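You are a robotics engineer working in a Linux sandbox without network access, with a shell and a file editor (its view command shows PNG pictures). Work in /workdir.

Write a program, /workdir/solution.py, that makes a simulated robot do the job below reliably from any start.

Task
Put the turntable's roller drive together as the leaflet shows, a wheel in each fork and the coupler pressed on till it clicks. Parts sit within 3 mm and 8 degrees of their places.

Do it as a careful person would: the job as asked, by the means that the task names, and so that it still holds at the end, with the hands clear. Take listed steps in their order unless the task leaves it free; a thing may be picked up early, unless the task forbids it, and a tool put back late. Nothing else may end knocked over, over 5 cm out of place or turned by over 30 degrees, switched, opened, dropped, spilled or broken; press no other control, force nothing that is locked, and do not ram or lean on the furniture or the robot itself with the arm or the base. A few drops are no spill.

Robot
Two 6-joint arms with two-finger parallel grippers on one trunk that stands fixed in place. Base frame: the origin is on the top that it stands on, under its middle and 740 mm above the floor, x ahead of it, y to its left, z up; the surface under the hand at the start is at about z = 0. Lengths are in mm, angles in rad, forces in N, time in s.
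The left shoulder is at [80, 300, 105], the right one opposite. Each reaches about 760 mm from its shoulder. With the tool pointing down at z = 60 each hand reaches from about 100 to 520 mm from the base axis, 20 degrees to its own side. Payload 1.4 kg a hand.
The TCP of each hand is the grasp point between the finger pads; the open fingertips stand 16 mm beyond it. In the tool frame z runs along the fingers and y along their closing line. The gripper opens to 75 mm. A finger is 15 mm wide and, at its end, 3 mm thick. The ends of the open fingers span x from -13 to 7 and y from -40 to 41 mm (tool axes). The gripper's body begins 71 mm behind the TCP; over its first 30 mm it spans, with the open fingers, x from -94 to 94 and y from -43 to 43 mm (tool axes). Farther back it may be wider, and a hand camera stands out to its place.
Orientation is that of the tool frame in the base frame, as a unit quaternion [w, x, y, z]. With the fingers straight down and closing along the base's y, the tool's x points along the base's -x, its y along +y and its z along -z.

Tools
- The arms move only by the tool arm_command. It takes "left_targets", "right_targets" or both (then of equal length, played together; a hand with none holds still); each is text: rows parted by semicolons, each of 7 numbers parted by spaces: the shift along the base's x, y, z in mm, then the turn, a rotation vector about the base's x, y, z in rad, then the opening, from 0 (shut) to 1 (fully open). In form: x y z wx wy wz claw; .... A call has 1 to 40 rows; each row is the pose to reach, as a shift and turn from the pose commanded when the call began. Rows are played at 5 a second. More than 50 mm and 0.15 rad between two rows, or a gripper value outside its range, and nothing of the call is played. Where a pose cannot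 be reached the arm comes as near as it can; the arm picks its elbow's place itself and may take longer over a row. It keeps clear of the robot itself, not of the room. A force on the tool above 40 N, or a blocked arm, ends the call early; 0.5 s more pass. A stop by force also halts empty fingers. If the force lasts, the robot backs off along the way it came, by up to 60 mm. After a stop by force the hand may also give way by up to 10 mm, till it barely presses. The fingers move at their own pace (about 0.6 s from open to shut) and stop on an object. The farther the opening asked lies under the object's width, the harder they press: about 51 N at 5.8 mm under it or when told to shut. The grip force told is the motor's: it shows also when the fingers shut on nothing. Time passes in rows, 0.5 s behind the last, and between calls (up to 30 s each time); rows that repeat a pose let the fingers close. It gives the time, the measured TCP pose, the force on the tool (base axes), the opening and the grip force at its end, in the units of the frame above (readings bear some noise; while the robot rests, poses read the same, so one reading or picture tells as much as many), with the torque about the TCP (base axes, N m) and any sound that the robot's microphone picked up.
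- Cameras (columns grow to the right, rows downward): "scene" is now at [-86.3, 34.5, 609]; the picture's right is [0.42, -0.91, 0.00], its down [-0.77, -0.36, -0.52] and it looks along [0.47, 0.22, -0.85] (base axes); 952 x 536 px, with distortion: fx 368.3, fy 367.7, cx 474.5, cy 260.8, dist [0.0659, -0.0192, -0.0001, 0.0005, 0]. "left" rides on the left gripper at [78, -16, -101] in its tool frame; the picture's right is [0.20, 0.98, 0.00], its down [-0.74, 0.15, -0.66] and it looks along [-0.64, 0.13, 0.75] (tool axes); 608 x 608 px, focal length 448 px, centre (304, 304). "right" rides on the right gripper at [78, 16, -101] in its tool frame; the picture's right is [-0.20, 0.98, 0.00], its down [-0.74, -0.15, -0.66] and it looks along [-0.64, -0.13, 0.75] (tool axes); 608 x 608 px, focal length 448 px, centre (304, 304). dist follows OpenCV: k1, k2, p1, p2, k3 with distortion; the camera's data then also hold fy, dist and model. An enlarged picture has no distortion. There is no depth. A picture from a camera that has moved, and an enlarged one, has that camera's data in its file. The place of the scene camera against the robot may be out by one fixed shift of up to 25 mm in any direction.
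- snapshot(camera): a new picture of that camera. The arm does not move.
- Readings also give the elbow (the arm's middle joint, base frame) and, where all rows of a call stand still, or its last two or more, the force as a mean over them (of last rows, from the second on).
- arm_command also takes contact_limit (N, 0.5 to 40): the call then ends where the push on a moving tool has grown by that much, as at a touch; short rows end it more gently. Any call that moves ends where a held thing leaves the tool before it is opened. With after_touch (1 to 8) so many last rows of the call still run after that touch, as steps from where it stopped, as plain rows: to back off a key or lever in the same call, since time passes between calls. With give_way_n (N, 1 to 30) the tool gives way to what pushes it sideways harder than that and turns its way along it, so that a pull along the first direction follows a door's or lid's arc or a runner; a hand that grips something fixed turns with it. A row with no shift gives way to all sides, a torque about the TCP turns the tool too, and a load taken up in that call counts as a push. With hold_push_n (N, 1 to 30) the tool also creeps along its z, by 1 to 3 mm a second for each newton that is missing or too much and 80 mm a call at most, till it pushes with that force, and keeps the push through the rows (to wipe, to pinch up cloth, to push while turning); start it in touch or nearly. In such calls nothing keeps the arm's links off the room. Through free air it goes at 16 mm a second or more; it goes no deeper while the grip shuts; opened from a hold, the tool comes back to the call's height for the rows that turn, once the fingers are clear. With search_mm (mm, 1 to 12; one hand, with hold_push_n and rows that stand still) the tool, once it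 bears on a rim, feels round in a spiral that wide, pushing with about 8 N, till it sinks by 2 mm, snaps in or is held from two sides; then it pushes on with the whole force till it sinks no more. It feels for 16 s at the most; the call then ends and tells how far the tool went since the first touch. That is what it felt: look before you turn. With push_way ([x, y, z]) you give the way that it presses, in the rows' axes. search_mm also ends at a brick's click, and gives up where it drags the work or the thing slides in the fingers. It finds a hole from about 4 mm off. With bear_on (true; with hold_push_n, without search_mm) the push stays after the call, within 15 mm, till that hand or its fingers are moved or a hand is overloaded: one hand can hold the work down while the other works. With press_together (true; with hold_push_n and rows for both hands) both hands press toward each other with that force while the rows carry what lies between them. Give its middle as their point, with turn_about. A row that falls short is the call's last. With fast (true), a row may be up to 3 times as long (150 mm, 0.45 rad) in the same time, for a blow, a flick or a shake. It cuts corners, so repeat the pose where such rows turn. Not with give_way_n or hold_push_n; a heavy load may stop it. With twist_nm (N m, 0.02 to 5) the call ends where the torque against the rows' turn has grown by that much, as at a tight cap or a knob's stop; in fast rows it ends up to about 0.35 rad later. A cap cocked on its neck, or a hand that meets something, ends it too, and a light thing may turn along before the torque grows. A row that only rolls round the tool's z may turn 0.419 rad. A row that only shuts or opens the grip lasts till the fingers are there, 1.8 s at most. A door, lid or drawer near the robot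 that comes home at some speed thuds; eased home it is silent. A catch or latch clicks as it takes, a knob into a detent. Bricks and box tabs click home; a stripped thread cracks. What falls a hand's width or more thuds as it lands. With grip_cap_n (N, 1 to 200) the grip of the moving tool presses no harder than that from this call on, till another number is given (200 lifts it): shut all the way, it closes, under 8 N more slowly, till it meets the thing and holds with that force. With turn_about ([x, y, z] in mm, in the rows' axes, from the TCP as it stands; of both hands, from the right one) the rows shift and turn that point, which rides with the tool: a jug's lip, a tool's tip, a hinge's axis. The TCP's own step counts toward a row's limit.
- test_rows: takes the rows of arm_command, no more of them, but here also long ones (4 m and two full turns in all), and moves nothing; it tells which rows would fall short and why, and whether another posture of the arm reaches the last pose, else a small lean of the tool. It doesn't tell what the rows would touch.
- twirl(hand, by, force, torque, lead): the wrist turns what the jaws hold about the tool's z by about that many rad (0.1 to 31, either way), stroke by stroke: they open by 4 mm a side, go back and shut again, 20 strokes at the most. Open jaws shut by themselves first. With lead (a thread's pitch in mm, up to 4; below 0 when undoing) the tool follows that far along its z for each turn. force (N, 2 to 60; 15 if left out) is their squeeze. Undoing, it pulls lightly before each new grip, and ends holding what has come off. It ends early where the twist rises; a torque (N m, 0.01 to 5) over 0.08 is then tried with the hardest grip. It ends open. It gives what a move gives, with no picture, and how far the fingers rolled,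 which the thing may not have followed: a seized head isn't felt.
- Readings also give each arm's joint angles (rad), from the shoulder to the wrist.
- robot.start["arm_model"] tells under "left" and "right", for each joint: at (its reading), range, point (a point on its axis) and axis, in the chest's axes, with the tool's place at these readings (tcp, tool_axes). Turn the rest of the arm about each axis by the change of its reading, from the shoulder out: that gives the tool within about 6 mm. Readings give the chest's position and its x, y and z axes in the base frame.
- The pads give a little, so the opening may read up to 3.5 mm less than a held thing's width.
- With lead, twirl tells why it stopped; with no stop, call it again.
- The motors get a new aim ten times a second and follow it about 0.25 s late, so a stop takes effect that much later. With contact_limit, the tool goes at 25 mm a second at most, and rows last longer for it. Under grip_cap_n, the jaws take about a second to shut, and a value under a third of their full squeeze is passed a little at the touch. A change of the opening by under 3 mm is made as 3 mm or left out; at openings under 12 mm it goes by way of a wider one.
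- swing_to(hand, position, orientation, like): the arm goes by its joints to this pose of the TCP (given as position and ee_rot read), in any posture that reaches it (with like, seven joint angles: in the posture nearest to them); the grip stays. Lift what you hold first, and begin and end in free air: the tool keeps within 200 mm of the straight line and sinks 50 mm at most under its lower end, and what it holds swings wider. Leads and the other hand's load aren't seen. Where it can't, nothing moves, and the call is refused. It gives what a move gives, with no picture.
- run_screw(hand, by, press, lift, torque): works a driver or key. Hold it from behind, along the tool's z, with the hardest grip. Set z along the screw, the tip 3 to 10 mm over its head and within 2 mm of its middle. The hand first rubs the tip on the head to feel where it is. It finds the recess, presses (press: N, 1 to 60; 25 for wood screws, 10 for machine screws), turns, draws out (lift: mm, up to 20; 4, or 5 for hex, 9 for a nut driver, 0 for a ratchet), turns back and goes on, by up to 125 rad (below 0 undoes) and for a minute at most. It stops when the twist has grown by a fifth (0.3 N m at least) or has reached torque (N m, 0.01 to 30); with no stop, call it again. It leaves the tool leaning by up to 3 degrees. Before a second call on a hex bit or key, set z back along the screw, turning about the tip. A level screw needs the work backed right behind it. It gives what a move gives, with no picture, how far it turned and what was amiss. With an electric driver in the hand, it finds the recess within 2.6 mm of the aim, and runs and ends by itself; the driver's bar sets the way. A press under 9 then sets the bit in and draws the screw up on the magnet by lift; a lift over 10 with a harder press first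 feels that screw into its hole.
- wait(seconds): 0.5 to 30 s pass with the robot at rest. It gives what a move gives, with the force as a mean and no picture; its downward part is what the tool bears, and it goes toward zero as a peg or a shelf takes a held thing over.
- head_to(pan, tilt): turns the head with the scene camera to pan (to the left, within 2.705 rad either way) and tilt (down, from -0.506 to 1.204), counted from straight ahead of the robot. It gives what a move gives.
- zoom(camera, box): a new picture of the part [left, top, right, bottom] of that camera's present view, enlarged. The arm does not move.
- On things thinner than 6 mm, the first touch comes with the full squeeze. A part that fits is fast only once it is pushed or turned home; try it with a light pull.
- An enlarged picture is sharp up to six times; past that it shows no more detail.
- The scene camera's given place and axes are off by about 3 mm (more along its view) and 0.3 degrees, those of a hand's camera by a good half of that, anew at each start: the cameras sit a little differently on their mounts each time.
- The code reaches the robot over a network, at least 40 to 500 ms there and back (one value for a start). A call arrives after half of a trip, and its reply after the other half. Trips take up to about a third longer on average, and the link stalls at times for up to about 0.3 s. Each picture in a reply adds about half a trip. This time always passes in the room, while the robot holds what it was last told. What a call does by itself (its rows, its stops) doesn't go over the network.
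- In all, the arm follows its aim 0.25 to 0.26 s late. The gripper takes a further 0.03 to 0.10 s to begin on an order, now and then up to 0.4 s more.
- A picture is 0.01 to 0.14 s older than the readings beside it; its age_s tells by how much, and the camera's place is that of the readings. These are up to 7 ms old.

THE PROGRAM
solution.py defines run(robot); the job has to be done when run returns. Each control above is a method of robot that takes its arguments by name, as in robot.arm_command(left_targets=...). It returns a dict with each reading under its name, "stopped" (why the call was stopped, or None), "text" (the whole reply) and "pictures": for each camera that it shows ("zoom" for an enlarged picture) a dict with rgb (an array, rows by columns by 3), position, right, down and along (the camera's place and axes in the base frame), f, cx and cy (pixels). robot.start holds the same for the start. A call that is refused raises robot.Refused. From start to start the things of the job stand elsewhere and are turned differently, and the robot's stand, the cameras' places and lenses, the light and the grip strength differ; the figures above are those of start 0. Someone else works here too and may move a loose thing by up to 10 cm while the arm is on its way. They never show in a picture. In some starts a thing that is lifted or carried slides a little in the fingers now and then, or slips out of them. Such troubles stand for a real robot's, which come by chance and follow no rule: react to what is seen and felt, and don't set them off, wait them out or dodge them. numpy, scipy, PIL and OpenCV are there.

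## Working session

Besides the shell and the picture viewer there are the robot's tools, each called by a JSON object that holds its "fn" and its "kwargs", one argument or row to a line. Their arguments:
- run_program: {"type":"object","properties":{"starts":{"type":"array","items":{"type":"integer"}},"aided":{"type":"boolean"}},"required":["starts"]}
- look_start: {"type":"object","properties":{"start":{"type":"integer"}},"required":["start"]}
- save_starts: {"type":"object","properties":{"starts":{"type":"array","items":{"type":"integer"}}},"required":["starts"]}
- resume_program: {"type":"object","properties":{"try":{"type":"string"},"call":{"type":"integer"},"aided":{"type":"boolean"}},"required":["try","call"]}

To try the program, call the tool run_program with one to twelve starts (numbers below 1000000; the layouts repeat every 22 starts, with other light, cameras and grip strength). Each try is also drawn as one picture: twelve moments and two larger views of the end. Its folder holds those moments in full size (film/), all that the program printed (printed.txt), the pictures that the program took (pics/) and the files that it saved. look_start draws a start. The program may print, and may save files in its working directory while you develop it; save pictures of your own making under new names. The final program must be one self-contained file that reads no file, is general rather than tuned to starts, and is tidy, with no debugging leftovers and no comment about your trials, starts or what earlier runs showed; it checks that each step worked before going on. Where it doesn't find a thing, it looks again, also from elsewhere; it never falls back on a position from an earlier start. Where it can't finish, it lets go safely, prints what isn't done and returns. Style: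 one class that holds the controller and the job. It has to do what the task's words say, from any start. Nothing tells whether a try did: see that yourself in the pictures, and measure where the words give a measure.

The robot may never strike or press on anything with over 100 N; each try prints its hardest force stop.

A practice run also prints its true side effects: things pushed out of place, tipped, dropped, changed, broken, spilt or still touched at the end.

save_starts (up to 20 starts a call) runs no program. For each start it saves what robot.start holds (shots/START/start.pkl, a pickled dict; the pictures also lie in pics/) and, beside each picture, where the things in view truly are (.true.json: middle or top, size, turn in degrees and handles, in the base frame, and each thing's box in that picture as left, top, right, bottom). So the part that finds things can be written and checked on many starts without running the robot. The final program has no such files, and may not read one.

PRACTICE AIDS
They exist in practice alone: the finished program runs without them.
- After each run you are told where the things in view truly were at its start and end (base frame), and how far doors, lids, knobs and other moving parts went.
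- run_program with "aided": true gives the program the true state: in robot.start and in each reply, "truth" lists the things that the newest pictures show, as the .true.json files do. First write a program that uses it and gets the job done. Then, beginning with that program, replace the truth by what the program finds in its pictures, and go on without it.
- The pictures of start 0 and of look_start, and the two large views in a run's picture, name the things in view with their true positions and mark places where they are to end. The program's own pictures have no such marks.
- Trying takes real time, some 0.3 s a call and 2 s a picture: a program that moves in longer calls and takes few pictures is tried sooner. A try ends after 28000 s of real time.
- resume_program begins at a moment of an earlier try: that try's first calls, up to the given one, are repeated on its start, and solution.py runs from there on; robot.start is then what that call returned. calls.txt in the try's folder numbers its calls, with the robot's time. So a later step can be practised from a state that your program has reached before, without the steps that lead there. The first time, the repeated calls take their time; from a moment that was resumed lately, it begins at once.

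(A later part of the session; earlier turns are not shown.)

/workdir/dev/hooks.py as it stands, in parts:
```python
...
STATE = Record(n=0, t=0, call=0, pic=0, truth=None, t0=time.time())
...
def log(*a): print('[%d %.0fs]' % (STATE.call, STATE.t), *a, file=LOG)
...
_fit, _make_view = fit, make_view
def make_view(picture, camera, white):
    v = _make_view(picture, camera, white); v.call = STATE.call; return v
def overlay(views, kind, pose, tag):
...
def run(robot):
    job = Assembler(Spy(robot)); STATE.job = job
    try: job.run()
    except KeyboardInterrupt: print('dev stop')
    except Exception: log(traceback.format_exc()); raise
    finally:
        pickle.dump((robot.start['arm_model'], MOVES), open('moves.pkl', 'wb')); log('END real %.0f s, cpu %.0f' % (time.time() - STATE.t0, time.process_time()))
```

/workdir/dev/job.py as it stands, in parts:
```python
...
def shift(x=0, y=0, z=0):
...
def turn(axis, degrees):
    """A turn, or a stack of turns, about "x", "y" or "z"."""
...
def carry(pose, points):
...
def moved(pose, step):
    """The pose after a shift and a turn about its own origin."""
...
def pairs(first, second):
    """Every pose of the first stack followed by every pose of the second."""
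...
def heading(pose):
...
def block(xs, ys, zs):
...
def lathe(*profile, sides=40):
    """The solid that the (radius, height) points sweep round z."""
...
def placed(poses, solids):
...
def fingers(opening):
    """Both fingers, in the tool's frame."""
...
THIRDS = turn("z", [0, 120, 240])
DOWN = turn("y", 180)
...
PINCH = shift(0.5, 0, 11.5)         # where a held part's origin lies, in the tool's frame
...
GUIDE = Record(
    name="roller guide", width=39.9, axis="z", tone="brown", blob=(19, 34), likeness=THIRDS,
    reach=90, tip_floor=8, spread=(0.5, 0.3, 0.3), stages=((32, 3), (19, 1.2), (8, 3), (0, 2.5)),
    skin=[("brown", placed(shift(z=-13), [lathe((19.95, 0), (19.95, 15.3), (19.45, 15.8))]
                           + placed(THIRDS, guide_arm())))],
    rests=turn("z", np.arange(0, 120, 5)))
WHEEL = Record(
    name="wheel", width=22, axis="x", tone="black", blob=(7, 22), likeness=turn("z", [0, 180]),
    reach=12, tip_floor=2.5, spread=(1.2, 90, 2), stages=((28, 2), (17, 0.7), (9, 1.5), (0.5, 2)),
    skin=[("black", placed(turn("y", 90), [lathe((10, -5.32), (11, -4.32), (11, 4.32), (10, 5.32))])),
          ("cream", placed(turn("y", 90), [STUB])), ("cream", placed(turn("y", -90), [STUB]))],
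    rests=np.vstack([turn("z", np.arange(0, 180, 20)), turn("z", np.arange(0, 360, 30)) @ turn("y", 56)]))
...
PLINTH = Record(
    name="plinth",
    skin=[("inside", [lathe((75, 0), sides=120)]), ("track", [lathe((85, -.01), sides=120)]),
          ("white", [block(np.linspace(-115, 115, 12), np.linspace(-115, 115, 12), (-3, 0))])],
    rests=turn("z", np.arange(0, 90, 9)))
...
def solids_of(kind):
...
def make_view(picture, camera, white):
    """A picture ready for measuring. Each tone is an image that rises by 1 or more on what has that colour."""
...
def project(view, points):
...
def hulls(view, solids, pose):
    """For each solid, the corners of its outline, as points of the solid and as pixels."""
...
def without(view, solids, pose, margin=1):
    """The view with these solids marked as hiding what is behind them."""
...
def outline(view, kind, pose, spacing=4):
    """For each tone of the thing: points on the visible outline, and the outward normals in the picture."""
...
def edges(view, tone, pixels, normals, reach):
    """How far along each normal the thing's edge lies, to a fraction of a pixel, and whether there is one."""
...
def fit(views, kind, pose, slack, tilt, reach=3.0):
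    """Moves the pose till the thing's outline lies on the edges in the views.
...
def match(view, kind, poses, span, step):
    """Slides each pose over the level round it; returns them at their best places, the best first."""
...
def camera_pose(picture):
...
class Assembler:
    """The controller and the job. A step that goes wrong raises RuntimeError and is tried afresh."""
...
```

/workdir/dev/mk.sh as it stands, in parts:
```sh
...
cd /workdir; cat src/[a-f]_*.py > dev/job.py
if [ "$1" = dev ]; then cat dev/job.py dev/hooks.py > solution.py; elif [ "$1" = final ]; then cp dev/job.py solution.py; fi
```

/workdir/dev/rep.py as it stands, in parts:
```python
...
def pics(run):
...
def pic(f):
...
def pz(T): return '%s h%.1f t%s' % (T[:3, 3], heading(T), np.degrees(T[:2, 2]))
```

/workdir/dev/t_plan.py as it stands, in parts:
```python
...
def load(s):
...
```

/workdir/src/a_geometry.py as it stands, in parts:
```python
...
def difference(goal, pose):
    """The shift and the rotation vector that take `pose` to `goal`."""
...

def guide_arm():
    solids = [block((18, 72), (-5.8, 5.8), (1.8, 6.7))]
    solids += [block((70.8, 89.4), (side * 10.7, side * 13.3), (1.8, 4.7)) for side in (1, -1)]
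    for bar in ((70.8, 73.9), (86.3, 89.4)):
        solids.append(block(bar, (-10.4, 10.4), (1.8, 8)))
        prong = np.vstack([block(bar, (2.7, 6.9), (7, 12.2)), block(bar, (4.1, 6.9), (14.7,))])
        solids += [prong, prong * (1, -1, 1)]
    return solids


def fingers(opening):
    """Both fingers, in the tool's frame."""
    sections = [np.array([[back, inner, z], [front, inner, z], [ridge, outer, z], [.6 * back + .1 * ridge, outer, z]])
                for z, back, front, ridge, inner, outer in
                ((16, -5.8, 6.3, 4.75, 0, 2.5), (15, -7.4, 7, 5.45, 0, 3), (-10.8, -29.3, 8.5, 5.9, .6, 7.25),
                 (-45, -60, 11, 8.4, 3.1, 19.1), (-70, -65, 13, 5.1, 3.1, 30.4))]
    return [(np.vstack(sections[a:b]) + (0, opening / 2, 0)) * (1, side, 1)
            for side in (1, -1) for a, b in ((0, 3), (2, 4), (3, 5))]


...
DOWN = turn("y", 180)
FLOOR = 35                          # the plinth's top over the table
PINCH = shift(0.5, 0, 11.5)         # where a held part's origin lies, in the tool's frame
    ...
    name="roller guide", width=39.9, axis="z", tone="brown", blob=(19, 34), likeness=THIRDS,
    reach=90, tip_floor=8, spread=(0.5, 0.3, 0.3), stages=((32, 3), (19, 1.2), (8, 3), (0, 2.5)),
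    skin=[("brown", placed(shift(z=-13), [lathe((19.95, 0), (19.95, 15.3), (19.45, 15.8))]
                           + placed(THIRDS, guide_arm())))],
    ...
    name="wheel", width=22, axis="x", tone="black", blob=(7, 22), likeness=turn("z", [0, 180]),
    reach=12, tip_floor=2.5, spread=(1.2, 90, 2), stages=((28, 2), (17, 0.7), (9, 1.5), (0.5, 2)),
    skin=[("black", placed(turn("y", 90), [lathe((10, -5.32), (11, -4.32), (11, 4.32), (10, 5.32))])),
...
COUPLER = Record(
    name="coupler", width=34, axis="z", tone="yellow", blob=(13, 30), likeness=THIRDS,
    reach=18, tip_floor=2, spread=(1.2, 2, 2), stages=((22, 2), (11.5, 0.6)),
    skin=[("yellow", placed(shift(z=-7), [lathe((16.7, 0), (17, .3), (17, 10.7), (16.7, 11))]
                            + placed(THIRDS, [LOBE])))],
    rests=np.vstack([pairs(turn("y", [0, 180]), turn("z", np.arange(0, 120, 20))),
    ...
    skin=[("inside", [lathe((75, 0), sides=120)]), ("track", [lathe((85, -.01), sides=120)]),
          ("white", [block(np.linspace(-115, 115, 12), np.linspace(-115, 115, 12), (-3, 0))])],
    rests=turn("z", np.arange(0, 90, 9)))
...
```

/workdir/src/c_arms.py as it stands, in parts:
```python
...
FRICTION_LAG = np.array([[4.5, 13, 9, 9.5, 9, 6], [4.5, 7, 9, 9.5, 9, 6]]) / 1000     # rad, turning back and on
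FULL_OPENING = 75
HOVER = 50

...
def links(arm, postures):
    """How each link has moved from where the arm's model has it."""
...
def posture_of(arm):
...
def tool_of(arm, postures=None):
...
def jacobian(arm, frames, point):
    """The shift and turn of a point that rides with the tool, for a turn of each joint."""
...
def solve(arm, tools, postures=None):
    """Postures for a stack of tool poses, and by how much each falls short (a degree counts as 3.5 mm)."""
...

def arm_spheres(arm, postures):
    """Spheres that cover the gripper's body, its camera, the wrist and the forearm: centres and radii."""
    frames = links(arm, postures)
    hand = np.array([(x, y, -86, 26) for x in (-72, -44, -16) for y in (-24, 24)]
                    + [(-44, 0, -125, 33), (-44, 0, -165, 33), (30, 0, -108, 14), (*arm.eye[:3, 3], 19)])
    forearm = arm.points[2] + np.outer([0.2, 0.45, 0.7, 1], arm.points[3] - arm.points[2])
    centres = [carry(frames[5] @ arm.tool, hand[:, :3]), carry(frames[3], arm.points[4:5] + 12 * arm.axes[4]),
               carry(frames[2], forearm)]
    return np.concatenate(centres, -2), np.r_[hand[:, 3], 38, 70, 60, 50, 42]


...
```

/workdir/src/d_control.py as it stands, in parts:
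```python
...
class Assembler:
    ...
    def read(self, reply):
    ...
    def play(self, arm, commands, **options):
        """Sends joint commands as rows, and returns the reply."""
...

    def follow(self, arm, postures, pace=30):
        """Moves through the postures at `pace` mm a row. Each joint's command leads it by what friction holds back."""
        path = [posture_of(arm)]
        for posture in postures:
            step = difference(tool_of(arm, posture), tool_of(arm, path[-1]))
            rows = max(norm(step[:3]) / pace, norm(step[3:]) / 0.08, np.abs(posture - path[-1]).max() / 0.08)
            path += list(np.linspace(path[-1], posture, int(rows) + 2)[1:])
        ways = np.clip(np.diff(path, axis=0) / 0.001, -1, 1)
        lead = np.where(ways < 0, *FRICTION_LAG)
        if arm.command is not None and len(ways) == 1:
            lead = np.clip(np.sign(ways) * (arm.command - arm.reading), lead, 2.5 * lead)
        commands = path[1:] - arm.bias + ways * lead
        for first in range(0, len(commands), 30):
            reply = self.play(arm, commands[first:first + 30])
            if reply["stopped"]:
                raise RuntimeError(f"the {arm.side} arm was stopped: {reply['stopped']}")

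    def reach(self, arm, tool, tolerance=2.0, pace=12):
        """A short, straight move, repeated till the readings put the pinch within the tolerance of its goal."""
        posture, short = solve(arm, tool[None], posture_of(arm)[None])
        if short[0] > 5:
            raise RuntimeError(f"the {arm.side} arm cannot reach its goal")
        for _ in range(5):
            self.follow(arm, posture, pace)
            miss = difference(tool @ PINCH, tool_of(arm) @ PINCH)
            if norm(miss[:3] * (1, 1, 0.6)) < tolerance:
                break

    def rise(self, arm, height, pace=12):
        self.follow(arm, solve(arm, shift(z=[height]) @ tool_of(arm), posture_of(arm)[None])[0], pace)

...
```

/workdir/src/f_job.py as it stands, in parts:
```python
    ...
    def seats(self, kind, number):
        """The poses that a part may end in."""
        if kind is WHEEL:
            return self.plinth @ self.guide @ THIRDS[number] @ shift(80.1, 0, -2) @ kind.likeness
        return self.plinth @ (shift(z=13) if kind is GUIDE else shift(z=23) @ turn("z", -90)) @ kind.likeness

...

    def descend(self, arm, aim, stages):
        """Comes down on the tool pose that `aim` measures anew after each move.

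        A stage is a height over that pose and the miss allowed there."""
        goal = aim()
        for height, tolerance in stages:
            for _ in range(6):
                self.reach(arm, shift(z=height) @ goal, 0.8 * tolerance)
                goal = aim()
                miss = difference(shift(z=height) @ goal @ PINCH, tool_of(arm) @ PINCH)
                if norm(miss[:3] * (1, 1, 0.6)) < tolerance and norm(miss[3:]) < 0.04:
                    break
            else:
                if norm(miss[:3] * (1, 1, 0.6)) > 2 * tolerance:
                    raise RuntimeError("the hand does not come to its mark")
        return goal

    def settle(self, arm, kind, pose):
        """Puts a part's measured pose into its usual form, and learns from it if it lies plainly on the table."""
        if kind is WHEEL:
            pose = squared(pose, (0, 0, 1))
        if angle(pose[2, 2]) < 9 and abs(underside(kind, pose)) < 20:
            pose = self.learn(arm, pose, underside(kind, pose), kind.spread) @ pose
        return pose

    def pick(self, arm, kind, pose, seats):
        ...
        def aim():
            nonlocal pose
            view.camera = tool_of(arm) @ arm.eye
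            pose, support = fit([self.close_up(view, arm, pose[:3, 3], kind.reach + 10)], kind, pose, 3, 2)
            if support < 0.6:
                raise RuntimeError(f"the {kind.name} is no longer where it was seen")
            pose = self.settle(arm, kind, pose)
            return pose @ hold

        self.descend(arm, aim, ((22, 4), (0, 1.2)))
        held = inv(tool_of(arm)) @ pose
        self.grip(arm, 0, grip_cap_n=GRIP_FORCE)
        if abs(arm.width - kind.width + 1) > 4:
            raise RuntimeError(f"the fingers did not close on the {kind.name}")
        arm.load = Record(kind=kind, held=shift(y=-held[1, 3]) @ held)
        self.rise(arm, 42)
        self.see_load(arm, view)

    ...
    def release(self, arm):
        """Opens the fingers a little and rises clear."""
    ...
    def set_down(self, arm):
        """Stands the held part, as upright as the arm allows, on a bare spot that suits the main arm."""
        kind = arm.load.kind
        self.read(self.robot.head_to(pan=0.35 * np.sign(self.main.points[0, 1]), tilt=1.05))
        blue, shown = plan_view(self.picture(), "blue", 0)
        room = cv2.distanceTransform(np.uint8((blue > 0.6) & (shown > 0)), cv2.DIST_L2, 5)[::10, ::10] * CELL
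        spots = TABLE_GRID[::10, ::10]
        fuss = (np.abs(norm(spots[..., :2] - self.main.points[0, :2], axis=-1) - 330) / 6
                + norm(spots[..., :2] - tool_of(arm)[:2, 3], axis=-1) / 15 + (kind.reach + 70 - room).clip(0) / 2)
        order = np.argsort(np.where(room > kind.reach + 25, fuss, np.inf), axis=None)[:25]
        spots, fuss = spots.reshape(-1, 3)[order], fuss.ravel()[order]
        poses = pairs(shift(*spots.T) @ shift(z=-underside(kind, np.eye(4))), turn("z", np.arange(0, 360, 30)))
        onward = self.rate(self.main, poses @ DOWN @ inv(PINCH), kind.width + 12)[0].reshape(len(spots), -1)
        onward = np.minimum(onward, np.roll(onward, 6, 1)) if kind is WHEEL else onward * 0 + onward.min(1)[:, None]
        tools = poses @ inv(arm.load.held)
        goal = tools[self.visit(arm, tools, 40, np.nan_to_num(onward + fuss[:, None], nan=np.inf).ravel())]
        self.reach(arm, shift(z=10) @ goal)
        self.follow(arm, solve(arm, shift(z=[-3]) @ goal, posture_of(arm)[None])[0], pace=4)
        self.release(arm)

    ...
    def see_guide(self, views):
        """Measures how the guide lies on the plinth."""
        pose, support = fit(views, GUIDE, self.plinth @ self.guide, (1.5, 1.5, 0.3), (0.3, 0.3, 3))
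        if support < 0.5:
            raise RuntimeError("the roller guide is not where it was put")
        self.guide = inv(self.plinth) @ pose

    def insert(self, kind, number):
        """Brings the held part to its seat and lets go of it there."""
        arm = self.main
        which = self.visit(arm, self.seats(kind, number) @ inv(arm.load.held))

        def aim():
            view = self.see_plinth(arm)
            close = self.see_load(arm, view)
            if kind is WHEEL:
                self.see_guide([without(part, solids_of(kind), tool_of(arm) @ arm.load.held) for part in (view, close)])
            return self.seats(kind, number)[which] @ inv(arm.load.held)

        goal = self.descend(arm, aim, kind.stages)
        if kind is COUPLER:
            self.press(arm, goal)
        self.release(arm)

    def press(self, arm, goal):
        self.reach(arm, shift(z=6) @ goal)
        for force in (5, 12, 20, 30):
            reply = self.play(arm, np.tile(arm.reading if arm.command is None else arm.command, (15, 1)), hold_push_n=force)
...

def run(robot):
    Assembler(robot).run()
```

View /workdir/dev/a.png

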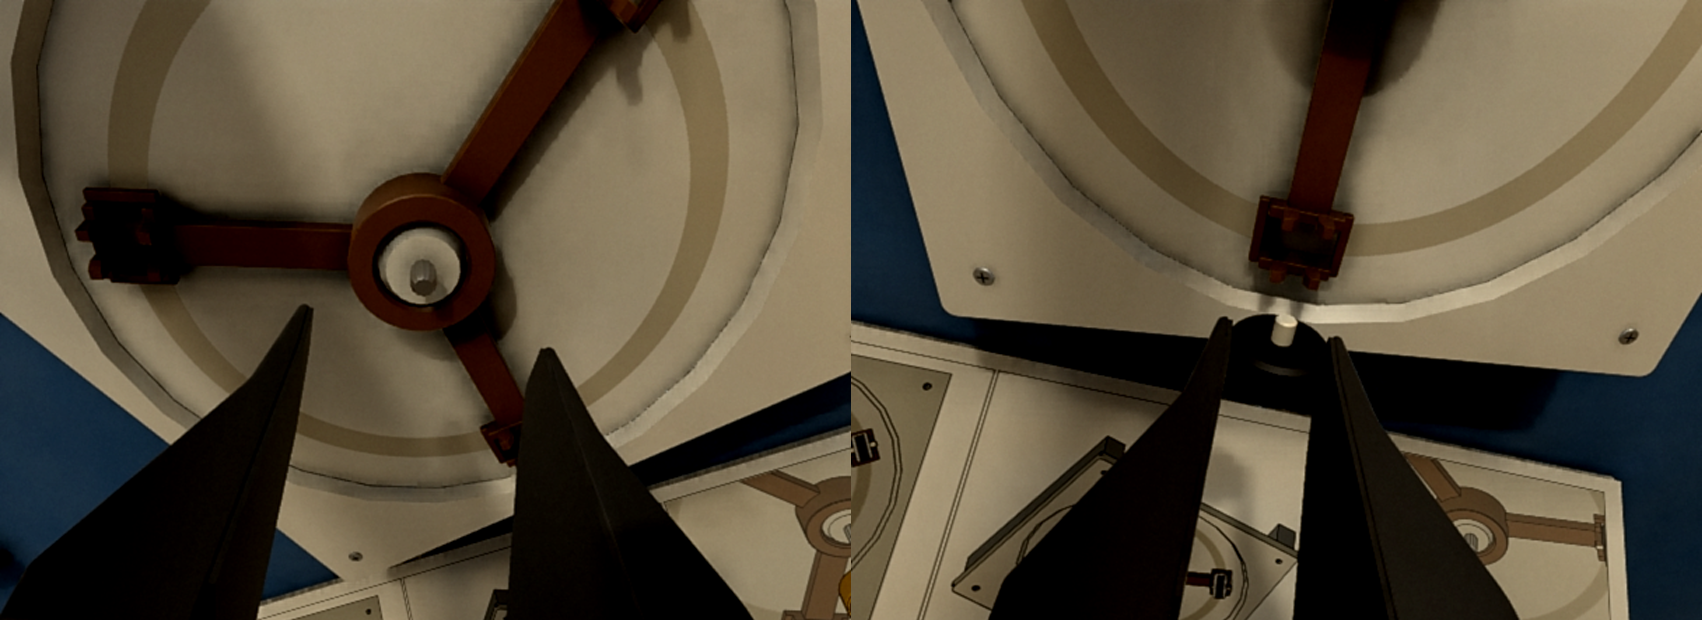

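```bash
cd /workdir; export OMP_NUM_THREADS=1; cat > dev/deck.py <<'E'
from rep import *
from scipy.optimize import least_squares
run='012_start1'; P=pics(run)
d=pickle.load(open('shots/1/start.pkl','rb')); job=Assembler(Record(start=d)); arm=job.arms[0]
def view(n,w,load=None):
    p=pic(P[n]); cam=camera_pose(p); tool=cam@inv(arm.eye); v=make_view(p,cam,job.white['left'])
    v=without(v,[block((-40,40),(19,40),(50,))],cam,0); v=without(v,fingers(w),tool,4)
    if load: v=without(v,[lathe((14,-12),(14,14))],tool@PINCH,2)
    return v
def plinth(h,s=115): 
    k=PLINTH; k.skin=k.skin[:2]+[("white",[block(np.linspace(-s,s,12),np.linspace(-s,s,12),(h-3,h))])]; return k
def marks(v,kind,pose,reach):
    o=[]
    for tone,pts,nrm in outline(v,kind,pose):
        if len(pts):
            px=project(v,carry(pose,pts)); off,good=edges(v,tone,px,nrm,reach); o.append((tone,pts[good],(px+off[:,None]*nrm)[good],nrm[good]))
    return o
data=[]
for n,w,load,g in((9,75,0,0),(77,50,0,1),(116,21,1,1),(119,21,1,1),(140,21,1,1),(223,32,0,1),(250,21,1,1),(253,21,1,1)):
    v=view(n,w,load); K=plinth(4)
    tr=match(v,K,pairs(shift(325,355,np.arange(20,51,5)),turn('z',[5,10])),40,2.5)[:4]
    pose,sup=max((fit([v],K,t,8,4,reach=8) for t in tr),key=lambda r:r[1]); pose,sup=fit([v],K,pose,8,4,reach=3)
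    m=[]; G=None
    if g:
        G,s2=max((fit([v],GUIDE,pose@shift(z=12)@turn('z',a),5,4,reach=4) for a in(-8,-5,-2)),key=lambda r:r[1]); G,s2=fit([v],GUIDE,G,5,4,reach=2)
        print(n,'guide %.2f'%s2,pz(inv(pose)@G)); m=marks(v,GUIDE,G,3); v=without(v,solids_of(GUIDE),G,3)
    print(n,'%.2f'%sup,pz(pose)); data.append((v,pose,marks(v,K,pose,4),G,m))
def res(x,split=False):
    h,r1,r2,gz,s=x[:5]; out=[]
    for i,(v,pose,mp,G,mg) in enumerate(data):
        y=x[5+9*i:14+9*i]; T=moved(pose,y[:6]*[1,1,1,.01,.01,.01])
        for tone,pts,tg,nr in mp:
            q=pts*(r1/75,r1/75,1) if tone=='inside' else pts*(r2/85,r2/85,1) if tone=='track' else pts*(s/115,s/115,1)+(0,0,h-4)
            out.append((tone,((tg-project(v,carry(T,q)))*nr).sum(1)))
        if G is not None:
            Gp=T@shift(y[6],y[7],13+gz)@turn('z',heading(inv(pose)@G)+y[8])
            for tone,pts,tg,nr in mg: out.append((tone,((tg-project(v,carry(Gp,pts)))*nr).sum(1)))
        out.append(('p',y[6:]*.3))
    if split: return out
    return np.concatenate([o[1] for o in out])
x=np.zeros(5+9*len(data)); x[:5]=4,75,85,0,115
r=least_squares(res,x,loss='cauchy',f_scale=.4); print(r.x[:5]); print(r.x[5:].reshape(-1,9))
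print([(t,round(float(np.median(abs(e))),2)) for t,e in res(r.x,1) if len(e)>3])
E
python dev/deck.py
```

```text
9 0.99 [323.08 354.29  35.2 ] h7.9 t[0.32 1.58]
77 guide 0.83 [-0.07 -0.01 12.3 ] h-5.9 t[ 0.2  -0.05]
77 0.86 [322.72 358.21  34.28] h8.1 t[0.4  1.84]
116 guide 0.92 [-0.56  0.44 13.14] h-6.2 t[ 0.19 -0.54]
116 0.92 [322.6  361.17  35.14] h8.3 t[-0.17  1.74]
119 guide 0.93 [-0.72  0.16 14.4 ] h-6.1 t[ 0.7  -1.18]
119 0.97 [322.82 362.31  35.1 ] h8.3 t[-0.39  1.68]
140 guide 0.92 [-0.56  0.11 14.32] h-6.2 t[ 0.39 -2.41]
140 0.97 [322.41 362.65  34.99] h8.4 t[-0.35  1.69]
223 guide 0.74 [ 0.9   0.61 13.09] h-6.8 t[ 1.7  -1.16]
223 0.76 [322.57 363.09  34.1 ] h7.7 t[-0.31  0.61]
250 guide 0.82 [-0.3   0.37 13.43] h-5.3 t[0.45 0.25]
250 0.94 [322.23 361.49  35.16] h8.2 t[-0.2   1.68]
253 guide 0.94 [-0.42  0.06 14.49] h-5.2 t[ 0.71 -0.85]
253 0.96 [323.16 360.86  34.93] h8.0 t[-0.26  1.73]
[  4.9   75.83  85.86   1.45 115.97]
[[ 1.11  0.5  -2.26 -0.13 -0.07  0.24  0.    0.    0.  ]
 [ 0.78 -0.41 -1.89  0.19  0.27  0.19 -0.93  0.56 -0.07]
 [ 0.11  0.25 -1.89 -0.09  0.52 -0.08 -0.48  0.27  0.05]
 [ 0.25  0.18 -1.47 -0.13  0.74 -0.05 -0.8   0.27 -0.02]
 [ 0.21  0.24 -1.32 -0.25  0.8  -0.14 -0.72  0.23  0.18]
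 [ 0.88  0.57 -0.92 -0.44  0.8  -0.12 -0.62  0.16  0.12]
 [ 0.18  0.14 -1.65 -0.12  0.67 -0.05 -0.36  0.21  0.01]
 [ 0.14  0.15 -1.44 -0.16  0.69 -0.09 -0.37  0.14 -0.02]]
[('white', 0.08), ('inside', 0.07), ('track', 0.1), ('white', 0.07), ('inside', 0.1), ('track', 0.1), ('brown', 0.24), ('white', 0.05), ('inside', 0.09), ('track', 0.09), ('brown', 0.17), ('white', 0.06), ('inside', 0.1), ('track', 0.08), ('brown', 0.23), ('white', 0.06), ('inside', 0.1), ('track', 0.08), ('brown', 0.2), ('white', 0.07), ('inside', 0.1), ('track', 0.1), ('brown', 0.48), ('white', 0.07), ('inside', 0.08), ('track', 0.08), ('brown', 0.21), ('white', 0.08), ('inside', 0.08), ('track', 0.08), ('brown', 0.25)]
```

```bash
cd /workdir; export OMP_NUM_THREADS=1; cat > /tmp/j.py <<'E'
import pickle,numpy as np
np.set_printoptions(precision=1,suppress=True,linewidth=220,formatter={'float':lambda x:'%5.1f'%x})
_,M=pickle.load(open('/workdir/runs/012_start1/moves.pkl','rb'))
print('call | lag before | lag asked (cmd-read0) | moved | lag after')
for side,r0,c0,cs,r1,call,F,T in M:
    if c0 is not None and (27<=call<=44 or 89<=call<=109 or 128<=call<=139):
        print(call,len(cs),(cs[-1]-r0)*1e3,(r1-r0)*1e3,(cs[-1]-r1)*1e3)
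E
python /tmp/j.py
```

```text
call | lag before | lag asked (cmd-read0) | moved | lag after
27 2 [  7.0 -16.1  92.1 -92.9  11.1  -0.0] [  5.0  -5.0  93.0 -91.0   4.0   0.0] [  2.0 -11.1  -0.9  -1.9   7.1  -0.0]
28 1 [ -7.0   8.9 -18.9  17.1 -10.9  -0.1] [ -3.0   1.0  -6.0   9.0  -5.0   0.0] [ -4.0   7.9 -12.9   8.1  -5.9  -0.1]
29 1 [  2.8   8.3 -16.8 -10.9  12.1  -0.1] [  0.0   6.0 -15.0  -5.0   7.0   0.0] [  2.8   2.3  -1.8  -5.9   5.1  -0.1]
30 1 [  2.8 -18.1  20.1  13.1 -12.9  -0.1] [  1.0  -2.0  10.0   5.0  -6.0   2.0] [  1.8 -16.1  10.1   8.1  -6.9  -2.1]
32 1 [ 10.4 -23.3  16.7 -13.3  16.3  -9.5] [  4.0  -9.0  16.0 -16.0   9.0  -5.0] [  6.4 -14.3   0.7   2.7   7.3  -4.5]
33 1 [  8.4   8.8 -18.4  21.7 -10.7   7.5] [  5.0   2.0  -7.0  14.0  -5.0   5.0] [  3.4   6.8 -11.4   7.7  -5.7   2.5]
34 1 [ -7.6  -2.9 -13.8 -11.3  12.3  -9.5] [ -5.0  -2.0  -9.0  -5.0   7.0  -4.0] [ -2.6  -0.9  -4.8  -6.3   5.3  -5.5]
35 1 [  6.4   8.8  15.6  12.7 -12.7   3.6] [  5.0   0.0   7.0  12.0  -4.0   2.0] [  1.4   8.8   8.6   0.7  -8.7   1.6]
36 1 [ -7.6  10.6  -4.2 -18.3   3.3  -7.5] [ -5.0   2.0   0.0 -10.0   2.0  -3.0] [ -2.6   8.6  -4.2  -8.3   1.3  -4.5]
38 1 [ -7.5   7.9  11.1 -14.1 -11.2  -9.6] [ -4.0  -2.0  11.0 -14.0  -5.0  -2.0] [ -3.5   9.9   0.1  -0.1  -6.2  -7.6]
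40 1 [ 13.6  27.2 -47.1  43.7  34.7  13.5] [  7.0   5.0 -25.0  30.0  24.0   7.0] [  6.6  22.2 -22.1  13.7  10.7   6.5]
41 1 [  8.7  29.8 -35.1  18.0  12.4   4.1] [  0.0   9.0 -12.0   3.0   0.0   0.0] [  8.7  20.8 -23.1  15.0  12.4   4.1]
42 1 [ 10.8  20.8 -23.6  16.2  14.1   3.8] [  5.0   5.0 -12.0   7.0   4.0  -2.0] [  5.8  15.8 -11.6   9.2  10.1   5.8]
43 1 [ -7.4 -14.7  19.9 -15.3 -11.3   8.5] [ -3.0  -3.0  16.0 -12.0  -9.0   4.0] [ -4.4 -11.7   3.9  -3.3  -2.3   4.5]
44 1 [  0.6   8.3 -14.1  15.7  15.7  -7.5] [  3.0   1.0  -2.0   9.0   7.0  -4.0] [ -2.4   7.3 -12.1   6.7   8.7  -3.5]
89 3 [  6.0  31.2  72.2 -95.3   5.3   2.9] [  1.0  14.0  70.0 -87.0   2.0   0.0] [  5.0  17.2   2.2  -8.3   3.3   2.9]
90 1 [  6.4  27.4 -15.8  10.7  -6.8   6.7] [  2.0  13.0  -4.0   5.0  -4.0   2.0] [  4.4  14.4 -11.8   5.7  -2.8   4.7]
91 1 [ -3.3 -15.8 -14.7 -13.3  12.3  -7.0] [ -5.0  -1.0  -1.0 -12.0   4.0  -7.0] [  1.7 -14.8 -13.7  -1.3   8.3  -0.0]
92 1 [  8.9 -16.6 -15.5  17.7  -6.8  12.0] [  5.0   0.0  -2.0   7.0  -4.0   7.0] [  3.9 -16.6 -13.5  10.7  -2.8   5.0]
94 1 [ -6.9 -20.7   5.5  14.3  11.7  -8.1] [ -2.0  -2.0   0.0   7.0   5.0  -5.0] [ -4.9 -18.7   5.5   7.3   6.7  -3.1]
96 1 [ -8.7 -20.9  -9.7 -12.3 -13.9   7.8] [ -5.0  -3.0   0.0 -11.0  -8.0   3.0] [ -3.7 -17.9  -9.7  -1.3  -5.9   4.8]
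97 1 [  5.7   6.4 -10.4  17.7  12.1  -7.2] [  4.0   1.0  -2.0  14.0   5.0  -5.0] [  1.7   5.4  -8.4   3.7   7.1  -2.2]
98 1 [ -7.3  -2.9  10.0 -15.3 -10.9   9.8] [ -4.0  -1.0   4.0 -14.0  -5.0   7.0] [ -3.3  -1.9   6.0  -1.3  -5.9   2.8]
99 1 [  5.7   6.4 -12.0  17.7  12.1  -9.2] [  5.0   0.0   0.0  11.0   5.0  -4.0] [  0.7   6.4 -12.0   6.7   7.1  -5.2]
100 1 [ -8.3   6.4 -14.9 -12.3 -10.9   5.4] [ -5.0   1.0  -7.0  -4.0  -7.0   2.0] [ -3.3   5.4  -7.9  -8.3  -3.9   3.4]
102 1 [  1.9   8.5  14.2 -12.0  15.4   7.8] [  4.0   0.0   5.0  -5.0   7.0   2.0] [ -2.1   8.5   9.2  -7.0   8.4   5.8]
103 1 [ -8.1  10.0   2.0  12.0  -5.9  -1.5] [ -2.0   2.0   0.0   9.0  -4.0   0.0] [ -6.1   8.0   2.0   3.0  -1.9  -1.5]
104 1 [ -7.8  -7.2   2.0 -16.0  12.4  -1.5] [ -4.0  -2.0   0.0  -9.0   4.0   0.0] [ -3.8  -5.2   2.0  -7.0   8.4  -1.5]
105 1 [  6.9   8.5   2.0  12.0  -5.9  -1.5] [  6.0   2.0   0.0   9.0  -4.0  -2.0] [  0.9   6.5   2.0   3.0  -1.9   0.5]
106 1 [ -8.1  -7.2   2.0 -16.0  12.4   7.8] [ -6.0  -2.0   0.0 -11.0   4.0   4.0] [ -2.1  -5.2   2.0  -5.0   8.4   3.8]
108 1 [  3.2   7.4 -12.9  19.4  -7.3  -9.8] [  2.0   2.0   0.0   7.0  -5.0  -4.0] [  1.2   5.4 -12.9  12.4  -2.3  -5.8]
109 1 [ -5.9 -14.1 -16.7  15.3  13.3   1.2] [ -3.0   0.0  -5.0   5.0   5.0   0.0] [ -2.9 -14.1 -11.7  10.3   8.3   1.2]
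128 1 [  6.5  10.6 -12.5  16.9  -5.6 -12.1] [  0.0   1.0  -2.0  11.0   0.0  -9.0] [  6.5   9.6 -10.5   5.9  -5.6  -3.1]
129 1 [  8.4  12.2 -12.1 -13.1  -5.6   8.9] [  4.0   0.0   0.0  -9.0   0.0   6.0] [  4.4  12.2 -12.1  -4.1  -5.6   2.9]
130 1 [ -6.5  14.8 -13.6  14.9  -5.6  -9.1] [ -5.0   9.0 -14.0  16.0  -2.0  -9.0] [ -1.5   5.8   0.4  -1.1  -3.6  -0.1]
131 1 [  7.5 -19.4  21.5 -20.1  10.4  11.9] [  1.0  -3.0  14.0 -16.0   5.0   3.0] [  6.5 -16.4   7.5  -4.1   5.4   8.9]
132 1 [  8.4 -19.8 -10.5  14.9 -12.6  11.8] [  4.0   0.0   0.0   7.0  -9.0   7.0] [  4.4 -19.8 -10.5   7.9  -3.6   4.8]
135 1 [ -5.7  -3.4 -14.7   2.4  15.5  -8.8] [ -4.0   0.0  -5.0  -2.0   9.0  -8.0] [ -1.7  -3.4  -9.7   4.4   6.5  -0.8]
136 1 [  7.3  -2.3   8.9  11.7 -11.5  11.2] [  4.0   0.0   2.0   6.0  -5.0   8.0] [  3.3  -2.3   6.9   5.7  -6.5   3.2]
137 1 [ -5.7  -2.3 -10.1 -13.3  11.5  -8.8] [ -2.0   0.0  -2.0  -6.0   7.0  -5.0] [ -3.7  -2.3  -8.1  -7.3   4.5  -3.8]
138 1 [  4.2  -2.3   8.9  11.7 -13.5   8.2] [  2.0   0.0   0.0   9.0  -4.0   7.0] [  2.2  -2.3   8.9   2.7  -9.5   1.2]
139 1 [ -5.7  -2.3   8.9 -16.3  -5.0 -10.8] [ -5.0   0.0   0.0  -7.0  -1.0  -9.0] [ -0.7  -2.3   8.9  -9.3  -4.0  -1.8]
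```

```bash
cd /workdir; export OMP_NUM_THREADS=1; cat > dev/deck2.py <<'E'
from rep import *
from scipy.optimize import least_squares
run='012_start1'; P=pics(run)
d=pickle.load(open('shots/1/start.pkl','rb')); job=Assembler(Record(start=d)); arm=job.arms[0]
def view(n,w,load=None):
    p=pic(P[n]); cam=camera_pose(p); tool=cam@inv(arm.eye); v=make_view(p,cam,job.white['left'])
    v=without(v,[block((-40,40),(19,40),(50,))],cam,0); v=without(v,fingers(w),tool,3)
    if load: v=without(v,solids_of(WHEEL),tool@PINCH@DOWN,3)
    return v
PLINTH.skin=PLINTH.skin[:2]+[("white",[block(np.linspace(-115,115,12),np.linspace(-115,115,12),(2,5))])]
def marks(v,kind,pose,reach):
    o=[]
    for tone,pts,nrm in outline(v,kind,pose):
        if len(pts):
            px=project(v,carry(pose,pts)); off,good=edges(v,tone,px,nrm,reach); o.append((tone,pts[good],(px+off[:,None]*nrm)[good],nrm[good]))
    return o
def sdist(v,solids,pose,px):
    best=np.full(len(px),1e9)
    for _,h in hulls(v,solids,pose):
        s=np.roll(h,-1,0)-h; n=s[:,::-1]*(1,-1)/(norm(s,axis=1)[:,None]+1e-9)
        best=np.minimum(best,((px[:,None]-h)*n).sum(2).max(1))
    return best
names='gz hubr hubh aw az0 az1 x0 x1 x2 x3 bw bz e0 e1 ez p0 p1 p2 pz1 pz2 ex'.split()
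g0=np.array([0,19.95,15.8,5.8,1.8,6.7,70.8,73.9,86.3,89.4,10.4,8,10.7,13.3,4.7,2.7,6.9,4.1,12.2,14.7,0])
def guide(g):
    gz,hubr,hubh,aw,az0,az1,x0,x1,x2,x3,bw,bz,e0,e1,ez,p0,p1,p2,pz1,pz2,ex=g
    so=[block((18,72),(-aw,aw),(az0,az1))]+[block((x0-ex,x3+ex),(s*e0,s*e1),(az0,ez)) for s in(1,-1)]
    for bar in((x0,x1),(x2,x3)):
        so.append(block(bar,(-bw,bw),(az0,bz))); pr=np.vstack([block(bar,(p0,p1),(7,pz1)),block(bar,(p2,p1),(pz2,))]); so+=[pr,pr*(1,-1,1)]
    return placed(shift(z=gz),[lathe((hubr,0),(hubr,hubh-.5),(hubr-.5,hubh))]+placed(THIRDS,so))
data=[]
for n,w,load,grp in((77,50,0,0),(116,21,1,0),(119,21,1,0),(126,21,1,0),(140,21,1,0),(223,32,0,1),(250,21,1,1),(253,21,1,1)):
    v=view(n,w,load); z=view(n+1,w,load); K=PLINTH
    pose,sup=fit([v],K,shift(322.6,360,35)@turn('z',8)@turn('x',-1.7),8,4,reach=8); pose,sup=fit([v],K,pose,8,4,reach=3)
    G,s2=fit([v,z],GUIDE,pose@shift(z=13)@turn('z',-6),5,1,reach=4); G,s2=fit([v,z],GUIDE,G,5,4,reach=2)
    print(n,'%.2f %.2f'%(sup,s2),pz(pose),pz(inv(pose)@G))
    data.append((v,pose,marks(without(v,solids_of(GUIDE),G,3),K,pose,4),[(u,marks(u,GUIDE,G,r)[0][2]) for u,r in((v,3),(z,6))],grp))
N=len(g0)
def res(x,split=False):
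    h,r1,r2=x[:3]; g=x[3:3+N]; so=guide(g); out=[('prior',(g-g0)*np.r_[0,np.full(N-1,1.)])]
    for i,(v,pose,mp,mg,grp) in enumerate(data):
        T=moved(pose,x[9+N+6*i:15+N+6*i]*[1,1,1,.01,.01,.01]); y=x[3+N+3*grp:6+N+3*grp]
        for tone,pts,tg,nr in mp:
            q=pts*(r1/75,r1/75,1) if tone=='inside' else pts*(r2/85,r2/85,1) if tone=='track' else pts+(0,0,h-5)
            out.append((tone,((tg-project(v,carry(T,q)))*nr).sum(1)))
        for k,(u,px) in enumerate(mg): out.append(('g%d'%k,sdist(u,so,T@shift(y[0],y[1])@turn('z',y[2]-6),px)*(.5,.6)[k]))
    if split: return out
    return np.concatenate([o[1] for o in out])
x=np.r_[5,75,85,g0,np.zeros(6+6*len(data))]
r=least_squares(res,x,loss='cauchy',f_scale=.3,max_nfev=14,diff_step=None); print(r.x[:3],dict(zip(names,r.x[3:].round(2).tolist()))); print(r.x[3+N:].reshape(-1,6))
print([(t,round(float(np.median(abs(e))),2),round(float(np.median(e)),2)) for t,e in res(r.x,1) if t[0]=='g'])
E
time python dev/deck2.py
```

```text
77 0.86 0.82 [322.77 358.19  34.15] h8.3 t[0.67 1.68] [-0.19  0.05 12.45] h-6.1 t[-0.08  0.2 ]
116 0.93 0.90 [322.99 361.3   35.06] h8.3 t[0.5 1.8] [-1.1   0.3  13.87] h-6.0 t[-0.01  0.08]
119 0.95 0.92 [323.22 362.42  35.33] h8.2 t[0.4 1.8] [-1.41  0.33 14.03] h-6.1 t[-0.17  0.07]
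126 0.94 0.91 [322.58 361.56  35.54] h8.1 t[0.61 1.89] [-1.32  0.64 12.15] h-6.2 t[-1.31  0.54]
140 0.94 0.89 [322.82 362.86  35.28] h8.3 t[0.5  1.92] [-1.29  0.65 12.7 ] h-6.3 t[-0.91  0.45]
223 0.76 0.00 [323.59 363.5   34.13] h7.7 t[0.4  0.83] [11.99 -1.71 45.06] h-6.4 t[27.03 -3.2 ]
250 0.93 0.53 [322.59 361.56  35.33] h8.2 t[0.57 1.79] [-1.16  0.13 15.16] h-5.1 t[0.56 0.22]
253 0.93 0.73 [323.51 360.95  35.19] h8.0 t[0.53 1.85] [-1.04  0.37 13.64] h-5.2 t[-0.44  0.56]
[ 4.8  75.06 85.01] {'gz': 0.03, 'hubr': 19.8, 'hubh': 15.94, 'aw': 5.76, 'az0': 2.11, 'az1': 7.08, 'x0': 70.51, 'x1': 73.81, 'x2': 86.0, 'x3': 89.32, 'bw': 10.43, 'bz': 7.75, 'e0': 10.81, 'e1': 13.48, 'ez': 4.13, 'p0': 2.63, 'p1': 6.86, 'p2': 4.27, 'pz1': 12.24, 'pz2': 14.7, 'ex': 0.03}
[[-0.5   0.25  0.02 -0.18  0.15  0.9 ]
 [ 0.04 -0.03 -0.01 -0.03 -0.08 -0.06]
 [-0.1  -0.01 -0.02 -0.02 -0.3   0.01]
 [-0.11 -0.03 -0.09  0.05 -0.34  0.  ]
 [-0.12 -0.01 -0.1   0.03 -0.36  0.03]
 [-0.13 -0.03 -0.1   0.06 -0.37  0.03]
 [-0.11 -0.01 -0.1   0.01 -0.27 -0.16]
 [-0.12 -0.01 -0.1   0.04 -0.36  0.03]
 [-0.12 -0.02 -0.09  0.03 -0.36  0.  ]]
[('g0', 0.16, -0.03), ('g1', 0.17, 0.0), ('g0', 0.1, -0.04), ('g1', 0.1, 0.01), ('g0', 0.11, -0.01), ('g1', 0.12, 0.04), ('g0', 0.09, -0.05), ('g1', 0.14, -0.02), ('g0', 0.1, -0.03), ('g1', 0.14, -0.05), ('g0', 2.38, -1.25), ('g1', 10.82, -2.47), ('g0', 0.12, 0.04), ('g1', 0.08, 0.03), ('g0', 0.12, 0.0), ('g1', 0.15, 0.06)]
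real	0m35.348s
user	0m35.149s
sys	0m0.152s
```

```bash
cd /workdir; cat > dev/ed.py <<'E'
def sub(f,a,b):
    f={'a':'src/a_geometry.py','b':'src/b_vision.py','c':'src/c_arms.py','d':'src/d_control.py','e':'src/e_seeing.py','f':'src/f_job.py','h':'dev/hooks.py'}.get(f,f)
    f='/workdir/'+f; s=open(f).read(); assert s.count(a)==1,(f,a,s.count(a)); open(f,'w').write(s.replace(a,b))
def cut(f,a,b,new):
    """replace from the start of a up to (not including) b"""
    f={'a':'src/a_geometry.py','b':'src/b_vision.py','c':'src/c_arms.py','d':'src/d_control.py','e':'src/e_seeing.py','f':'src/f_job.py','h':'dev/hooks.py'}.get(f,f)
    f='/workdir/'+f; s=open(f).read(); assert s.count(a)==1,(f,a,s.count(a)); i=s.index(a); j=s.index(b,i+len(a)) if b else len(s); open(f,'w').write(s[:i]+new+s[j:])
E
PYTHONPATH=dev python - <<'E'
from ed import *
cut('a','def guide_arm():','def fingers(','''def guide_arm():
    solids = [block((18, 72), (-5.8, 5.8), (2.1, 7.05))]
    solids += [block((70.55, 89.35), (side * 10.8, side * 13.45), (2.1, 4.2)) for side in (1, -1)]
    for bar in ((70.55, 73.85), (86.05, 89.35)):
        solids.append(block(bar, (-10.4, 10.4), (2.1, 7.8)))
        prong = np.vstack([block(bar, (2.65, 6.85), (7, 12.25)), block(bar, (4.25, 6.85), (14.7,))])
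        solids += [prong, prong * (1, -1, 1)]
    return solids


''')
sub('a',"FLOOR = 35                          # the plinth's top over the table","FLOOR = 34                          # the floor of the plinth's dish, over the table")
sub('a',"lathe((19.95, 0), (19.95, 15.3), (19.45, 15.8))","lathe((19.85, 0), (19.85, 15.45), (19.35, 15.95))")
sub('a',"np.linspace(-115, 115, 12), (-3, 0))","np.linspace(-115, 115, 12), (2, 4.8))")
sub('a',"reach=90, tip_floor=8, spread=(0.5, 0.3, 0.3), stages=((32, 3), (19, 1.2), (8, 3), (0, 2.5)),","reach=90, tip_floor=9.5, spread=(0.5, 0.3, 0.3), stages=((32, (3, 3, 3)), (19, (1.2, 1.2, 2))),")
sub('a',"stages=((28, 2), (17, 0.7), (9, 1.5), (0.5, 2)),","stages=((26, (2.5, 2.5, 3)), (16.5, (0.45, 1.2, 1.6))),")
sub('a',"stages=((22, 2), (11.5, 0.6)),","stages=((22, (2.5, 2.5, 3)), (12.5, (0.55, 0.55, 1.6))),")
sub('c',"FULL_OPENING = 75\n","JUMP = 0.0025                       # rad, how far from its aim a joint tends to stick\nFULL_OPENING = 75\n")
sub('c',"def arm_spheres(",'''def miss_of(arm, goal, leeway):
    """How far the pinch is from its goal, and how each joint moves it, in units of the leeway along the tool's axes."""
    pinch = tool_of(arm) @ PINCH
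    units = np.kron(np.eye(2), pinch[:3, :3].T) / np.r_[leeway, 0.06, 0.06, 0.06][:, None]
    return units @ difference(goal @ PINCH, pinch), units @ jacobian(arm, links(arm, posture_of(arm)), pinch[:3, 3])


def fine_step(miss, slopes):
    """The joint turns that best make up a small miss. Each joint that moves adds an error, so few of them do."""
    choices = slopes * np.array(list(product((0, 1), repeat=6)))[1:, None]
    steps = np.linalg.pinv(choices) @ miss
    return steps[np.argmin(norm(steps @ slopes.T - miss, axis=1) ** 2 + (JUMP * norm(choices, axis=(1, 2))) ** 2)]


def arm_spheres(''')
cut('d',"    def follow(","    def rise(",'''    def follow(self, arm, postures, pace=30):
        """Moves through the postures at `pace` mm a row. Each joint's command leads it by what friction holds back."""
        path = [posture_of(arm)]
        for posture in postures:
            step = difference(tool_of(arm, posture), tool_of(arm, path[-1]))
            rows = max(norm(step[:3]) / pace, norm(step[3:]) / 0.08, np.abs(posture - path[-1]).max() / 0.08)
            path += list(np.linspace(path[-1], posture, int(rows) + 2)[1:])
        ways = np.clip(np.diff(path, axis=0) / 0.001, -1, 1)
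        lead = np.where(ways < 0, *FRICTION_LAG)
        if arm.command is not None and len(ways) == 1:
            lead = np.clip(np.sign(ways) * (arm.command - arm.reading), 0.7 * lead, 2.5 * lead)
        commands = path[1:] - arm.bias + ways * lead
        for first in range(0, len(commands), 30):
            reply = self.play(arm, commands[first:first + 30])
            if reply["stopped"]:
                raise RuntimeError(f"the {arm.side} arm was stopped: {reply['stopped']}")

    def reach(self, arm, goal, leeway=(2, 2, 2), tries=6):
        """A short, straight move, repeated till the readings put the pinch within the leeway of its goal."""
        posture, short = solve(arm, goal[None], posture_of(arm)[None])
        if short[0] > 5:
            raise RuntimeError(f"the {arm.side} arm cannot reach its goal")
        for _ in range(tries):
            miss, slopes = miss_of(arm, goal, leeway)
            if norm(miss) < 1:
                break
            near = norm(miss[:3] * leeway) < 9 and norm(miss[3:]) < 1
            self.follow(arm, [posture_of(arm) + fine_step(miss, slopes)] if near else posture, pace=12)

''')
cut('f',"    def descend(","    def settle(",'''    def descend(self, arm, aim, stages):
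        """Comes down toward the tool pose that `aim` measures anew after each move, and returns that pose.

        A stage is a height over the pose and the leeway allowed there."""
        goal = aim()
        for height, leeway in stages:
            for attempt in range(12):
                miss = norm(miss_of(arm, shift(z=height) @ goal, leeway)[0])
                if miss < 1 + attempt / 12:
                    break
                self.reach(arm, shift(z=height) @ goal, leeway, tries=3 if miss > 4 else 1)
                goal = aim()
            else:
                raise RuntimeError("the hand does not come to its mark")
        return goal

''')
sub('f',"self.descend(arm, aim, ((22, 4), (0, 1.2)))","self.descend(arm, aim, ((22, (4, 4, 5)), (0, (1.8, 2.5, 1.3))))")
sub('f',"shift(80.1, 0, -2)","shift(79.95, 0, -2)")
sub('f',"onward * 0 + onward.min(1)[:, None]","np.tile(onward.min(1)[:, None], 12)")
sub('f',"np.nan_to_num(onward + fuss[:, None], nan=np.inf).ravel()","(onward + fuss[:, None]).ravel()")
sub('f',"self.plinth @ self.guide, (1.5, 1.5, 0.3), (0.3, 0.3, 3))","self.plinth @ self.guide, (1.5, 1.5, 0.001), (0.001, 0.001, 3))")
sub('f','''        goal = self.descend(arm, aim, kind.stages)
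        if kind is COUPLER:
            self.press(arm, goal)
        self.release(arm)
''','''        brink = kind.stages[-1][0]
        for x, y in ((0, 0), (0, 0), (0.8, 0), (-0.8, 0), (0, 0.8), (0, -0.8)):
            goal = self.descend(arm, lambda: aim() @ shift(x, y), kind.stages[-1:] if x or y else kind.stages)
            self.reach(arm, shift(z=brink - 6) @ goal, (0.8, 0.8, 1.5), tries=1)
            if kind is COUPLER:
                self.press(arm, goal)
                break
            self.reach(arm, goal, (2.5, 2.5, 1.5), tries=3)
            if (tool_of(arm) - aim())[2, 3] < 3:
                break
            self.rise(arm, 4)
        else:
            raise RuntimeError(f"the {kind.name} does not go into its place")
        self.release(arm)
''')
sub('f',"        self.reach(arm, shift(z=6) @ goal)\n","")
sub('f',"self.guide = inv(self.plinth) @ pose\n        self.seated","self.guide = shift(z=13) @ turn('z', heading(inv(self.plinth) @ pose))\n        self.seated")
sub('h',"    v = _make_view(picture, camera, white); v.call = STATE.call; return v","""    v = _make_view(picture, camera, white); v.call = STATE.call; j = STATE.job
    CAMS[v.call] = dict(camera=camera, white=white, plinth=j.plinth, guide=j.guide, leaflet=j.leaflet, arms={a.side: (tool_of(a), a.width, a.load and (a.load.kind.name, a.load.held)) for a in j.arms})
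    return v
CAMS = {}""")
sub('h',"open('moves.pkl', 'wb'));","open('moves.pkl', 'wb')); pickle.dump(CAMS, open('cams.pkl', 'wb'));")
sub('h',"def run(robot):","""_descend = Assembler.descend
def descend(self, arm, aim, stages):
    def aim2():
        g = aim(); log('   AIM', (inv(g @ PINCH) @ tool_of(arm) @ PINCH)[:3, 3] * [1, 1, -1], np.degrees(difference(tool_of(arm), g)[3:])); return g
    return _descend(self, arm, aim2, stages)
Assembler.descend = descend
def run(robot):""")
E
dev/mk.sh dev
```

```text
(no output)
```

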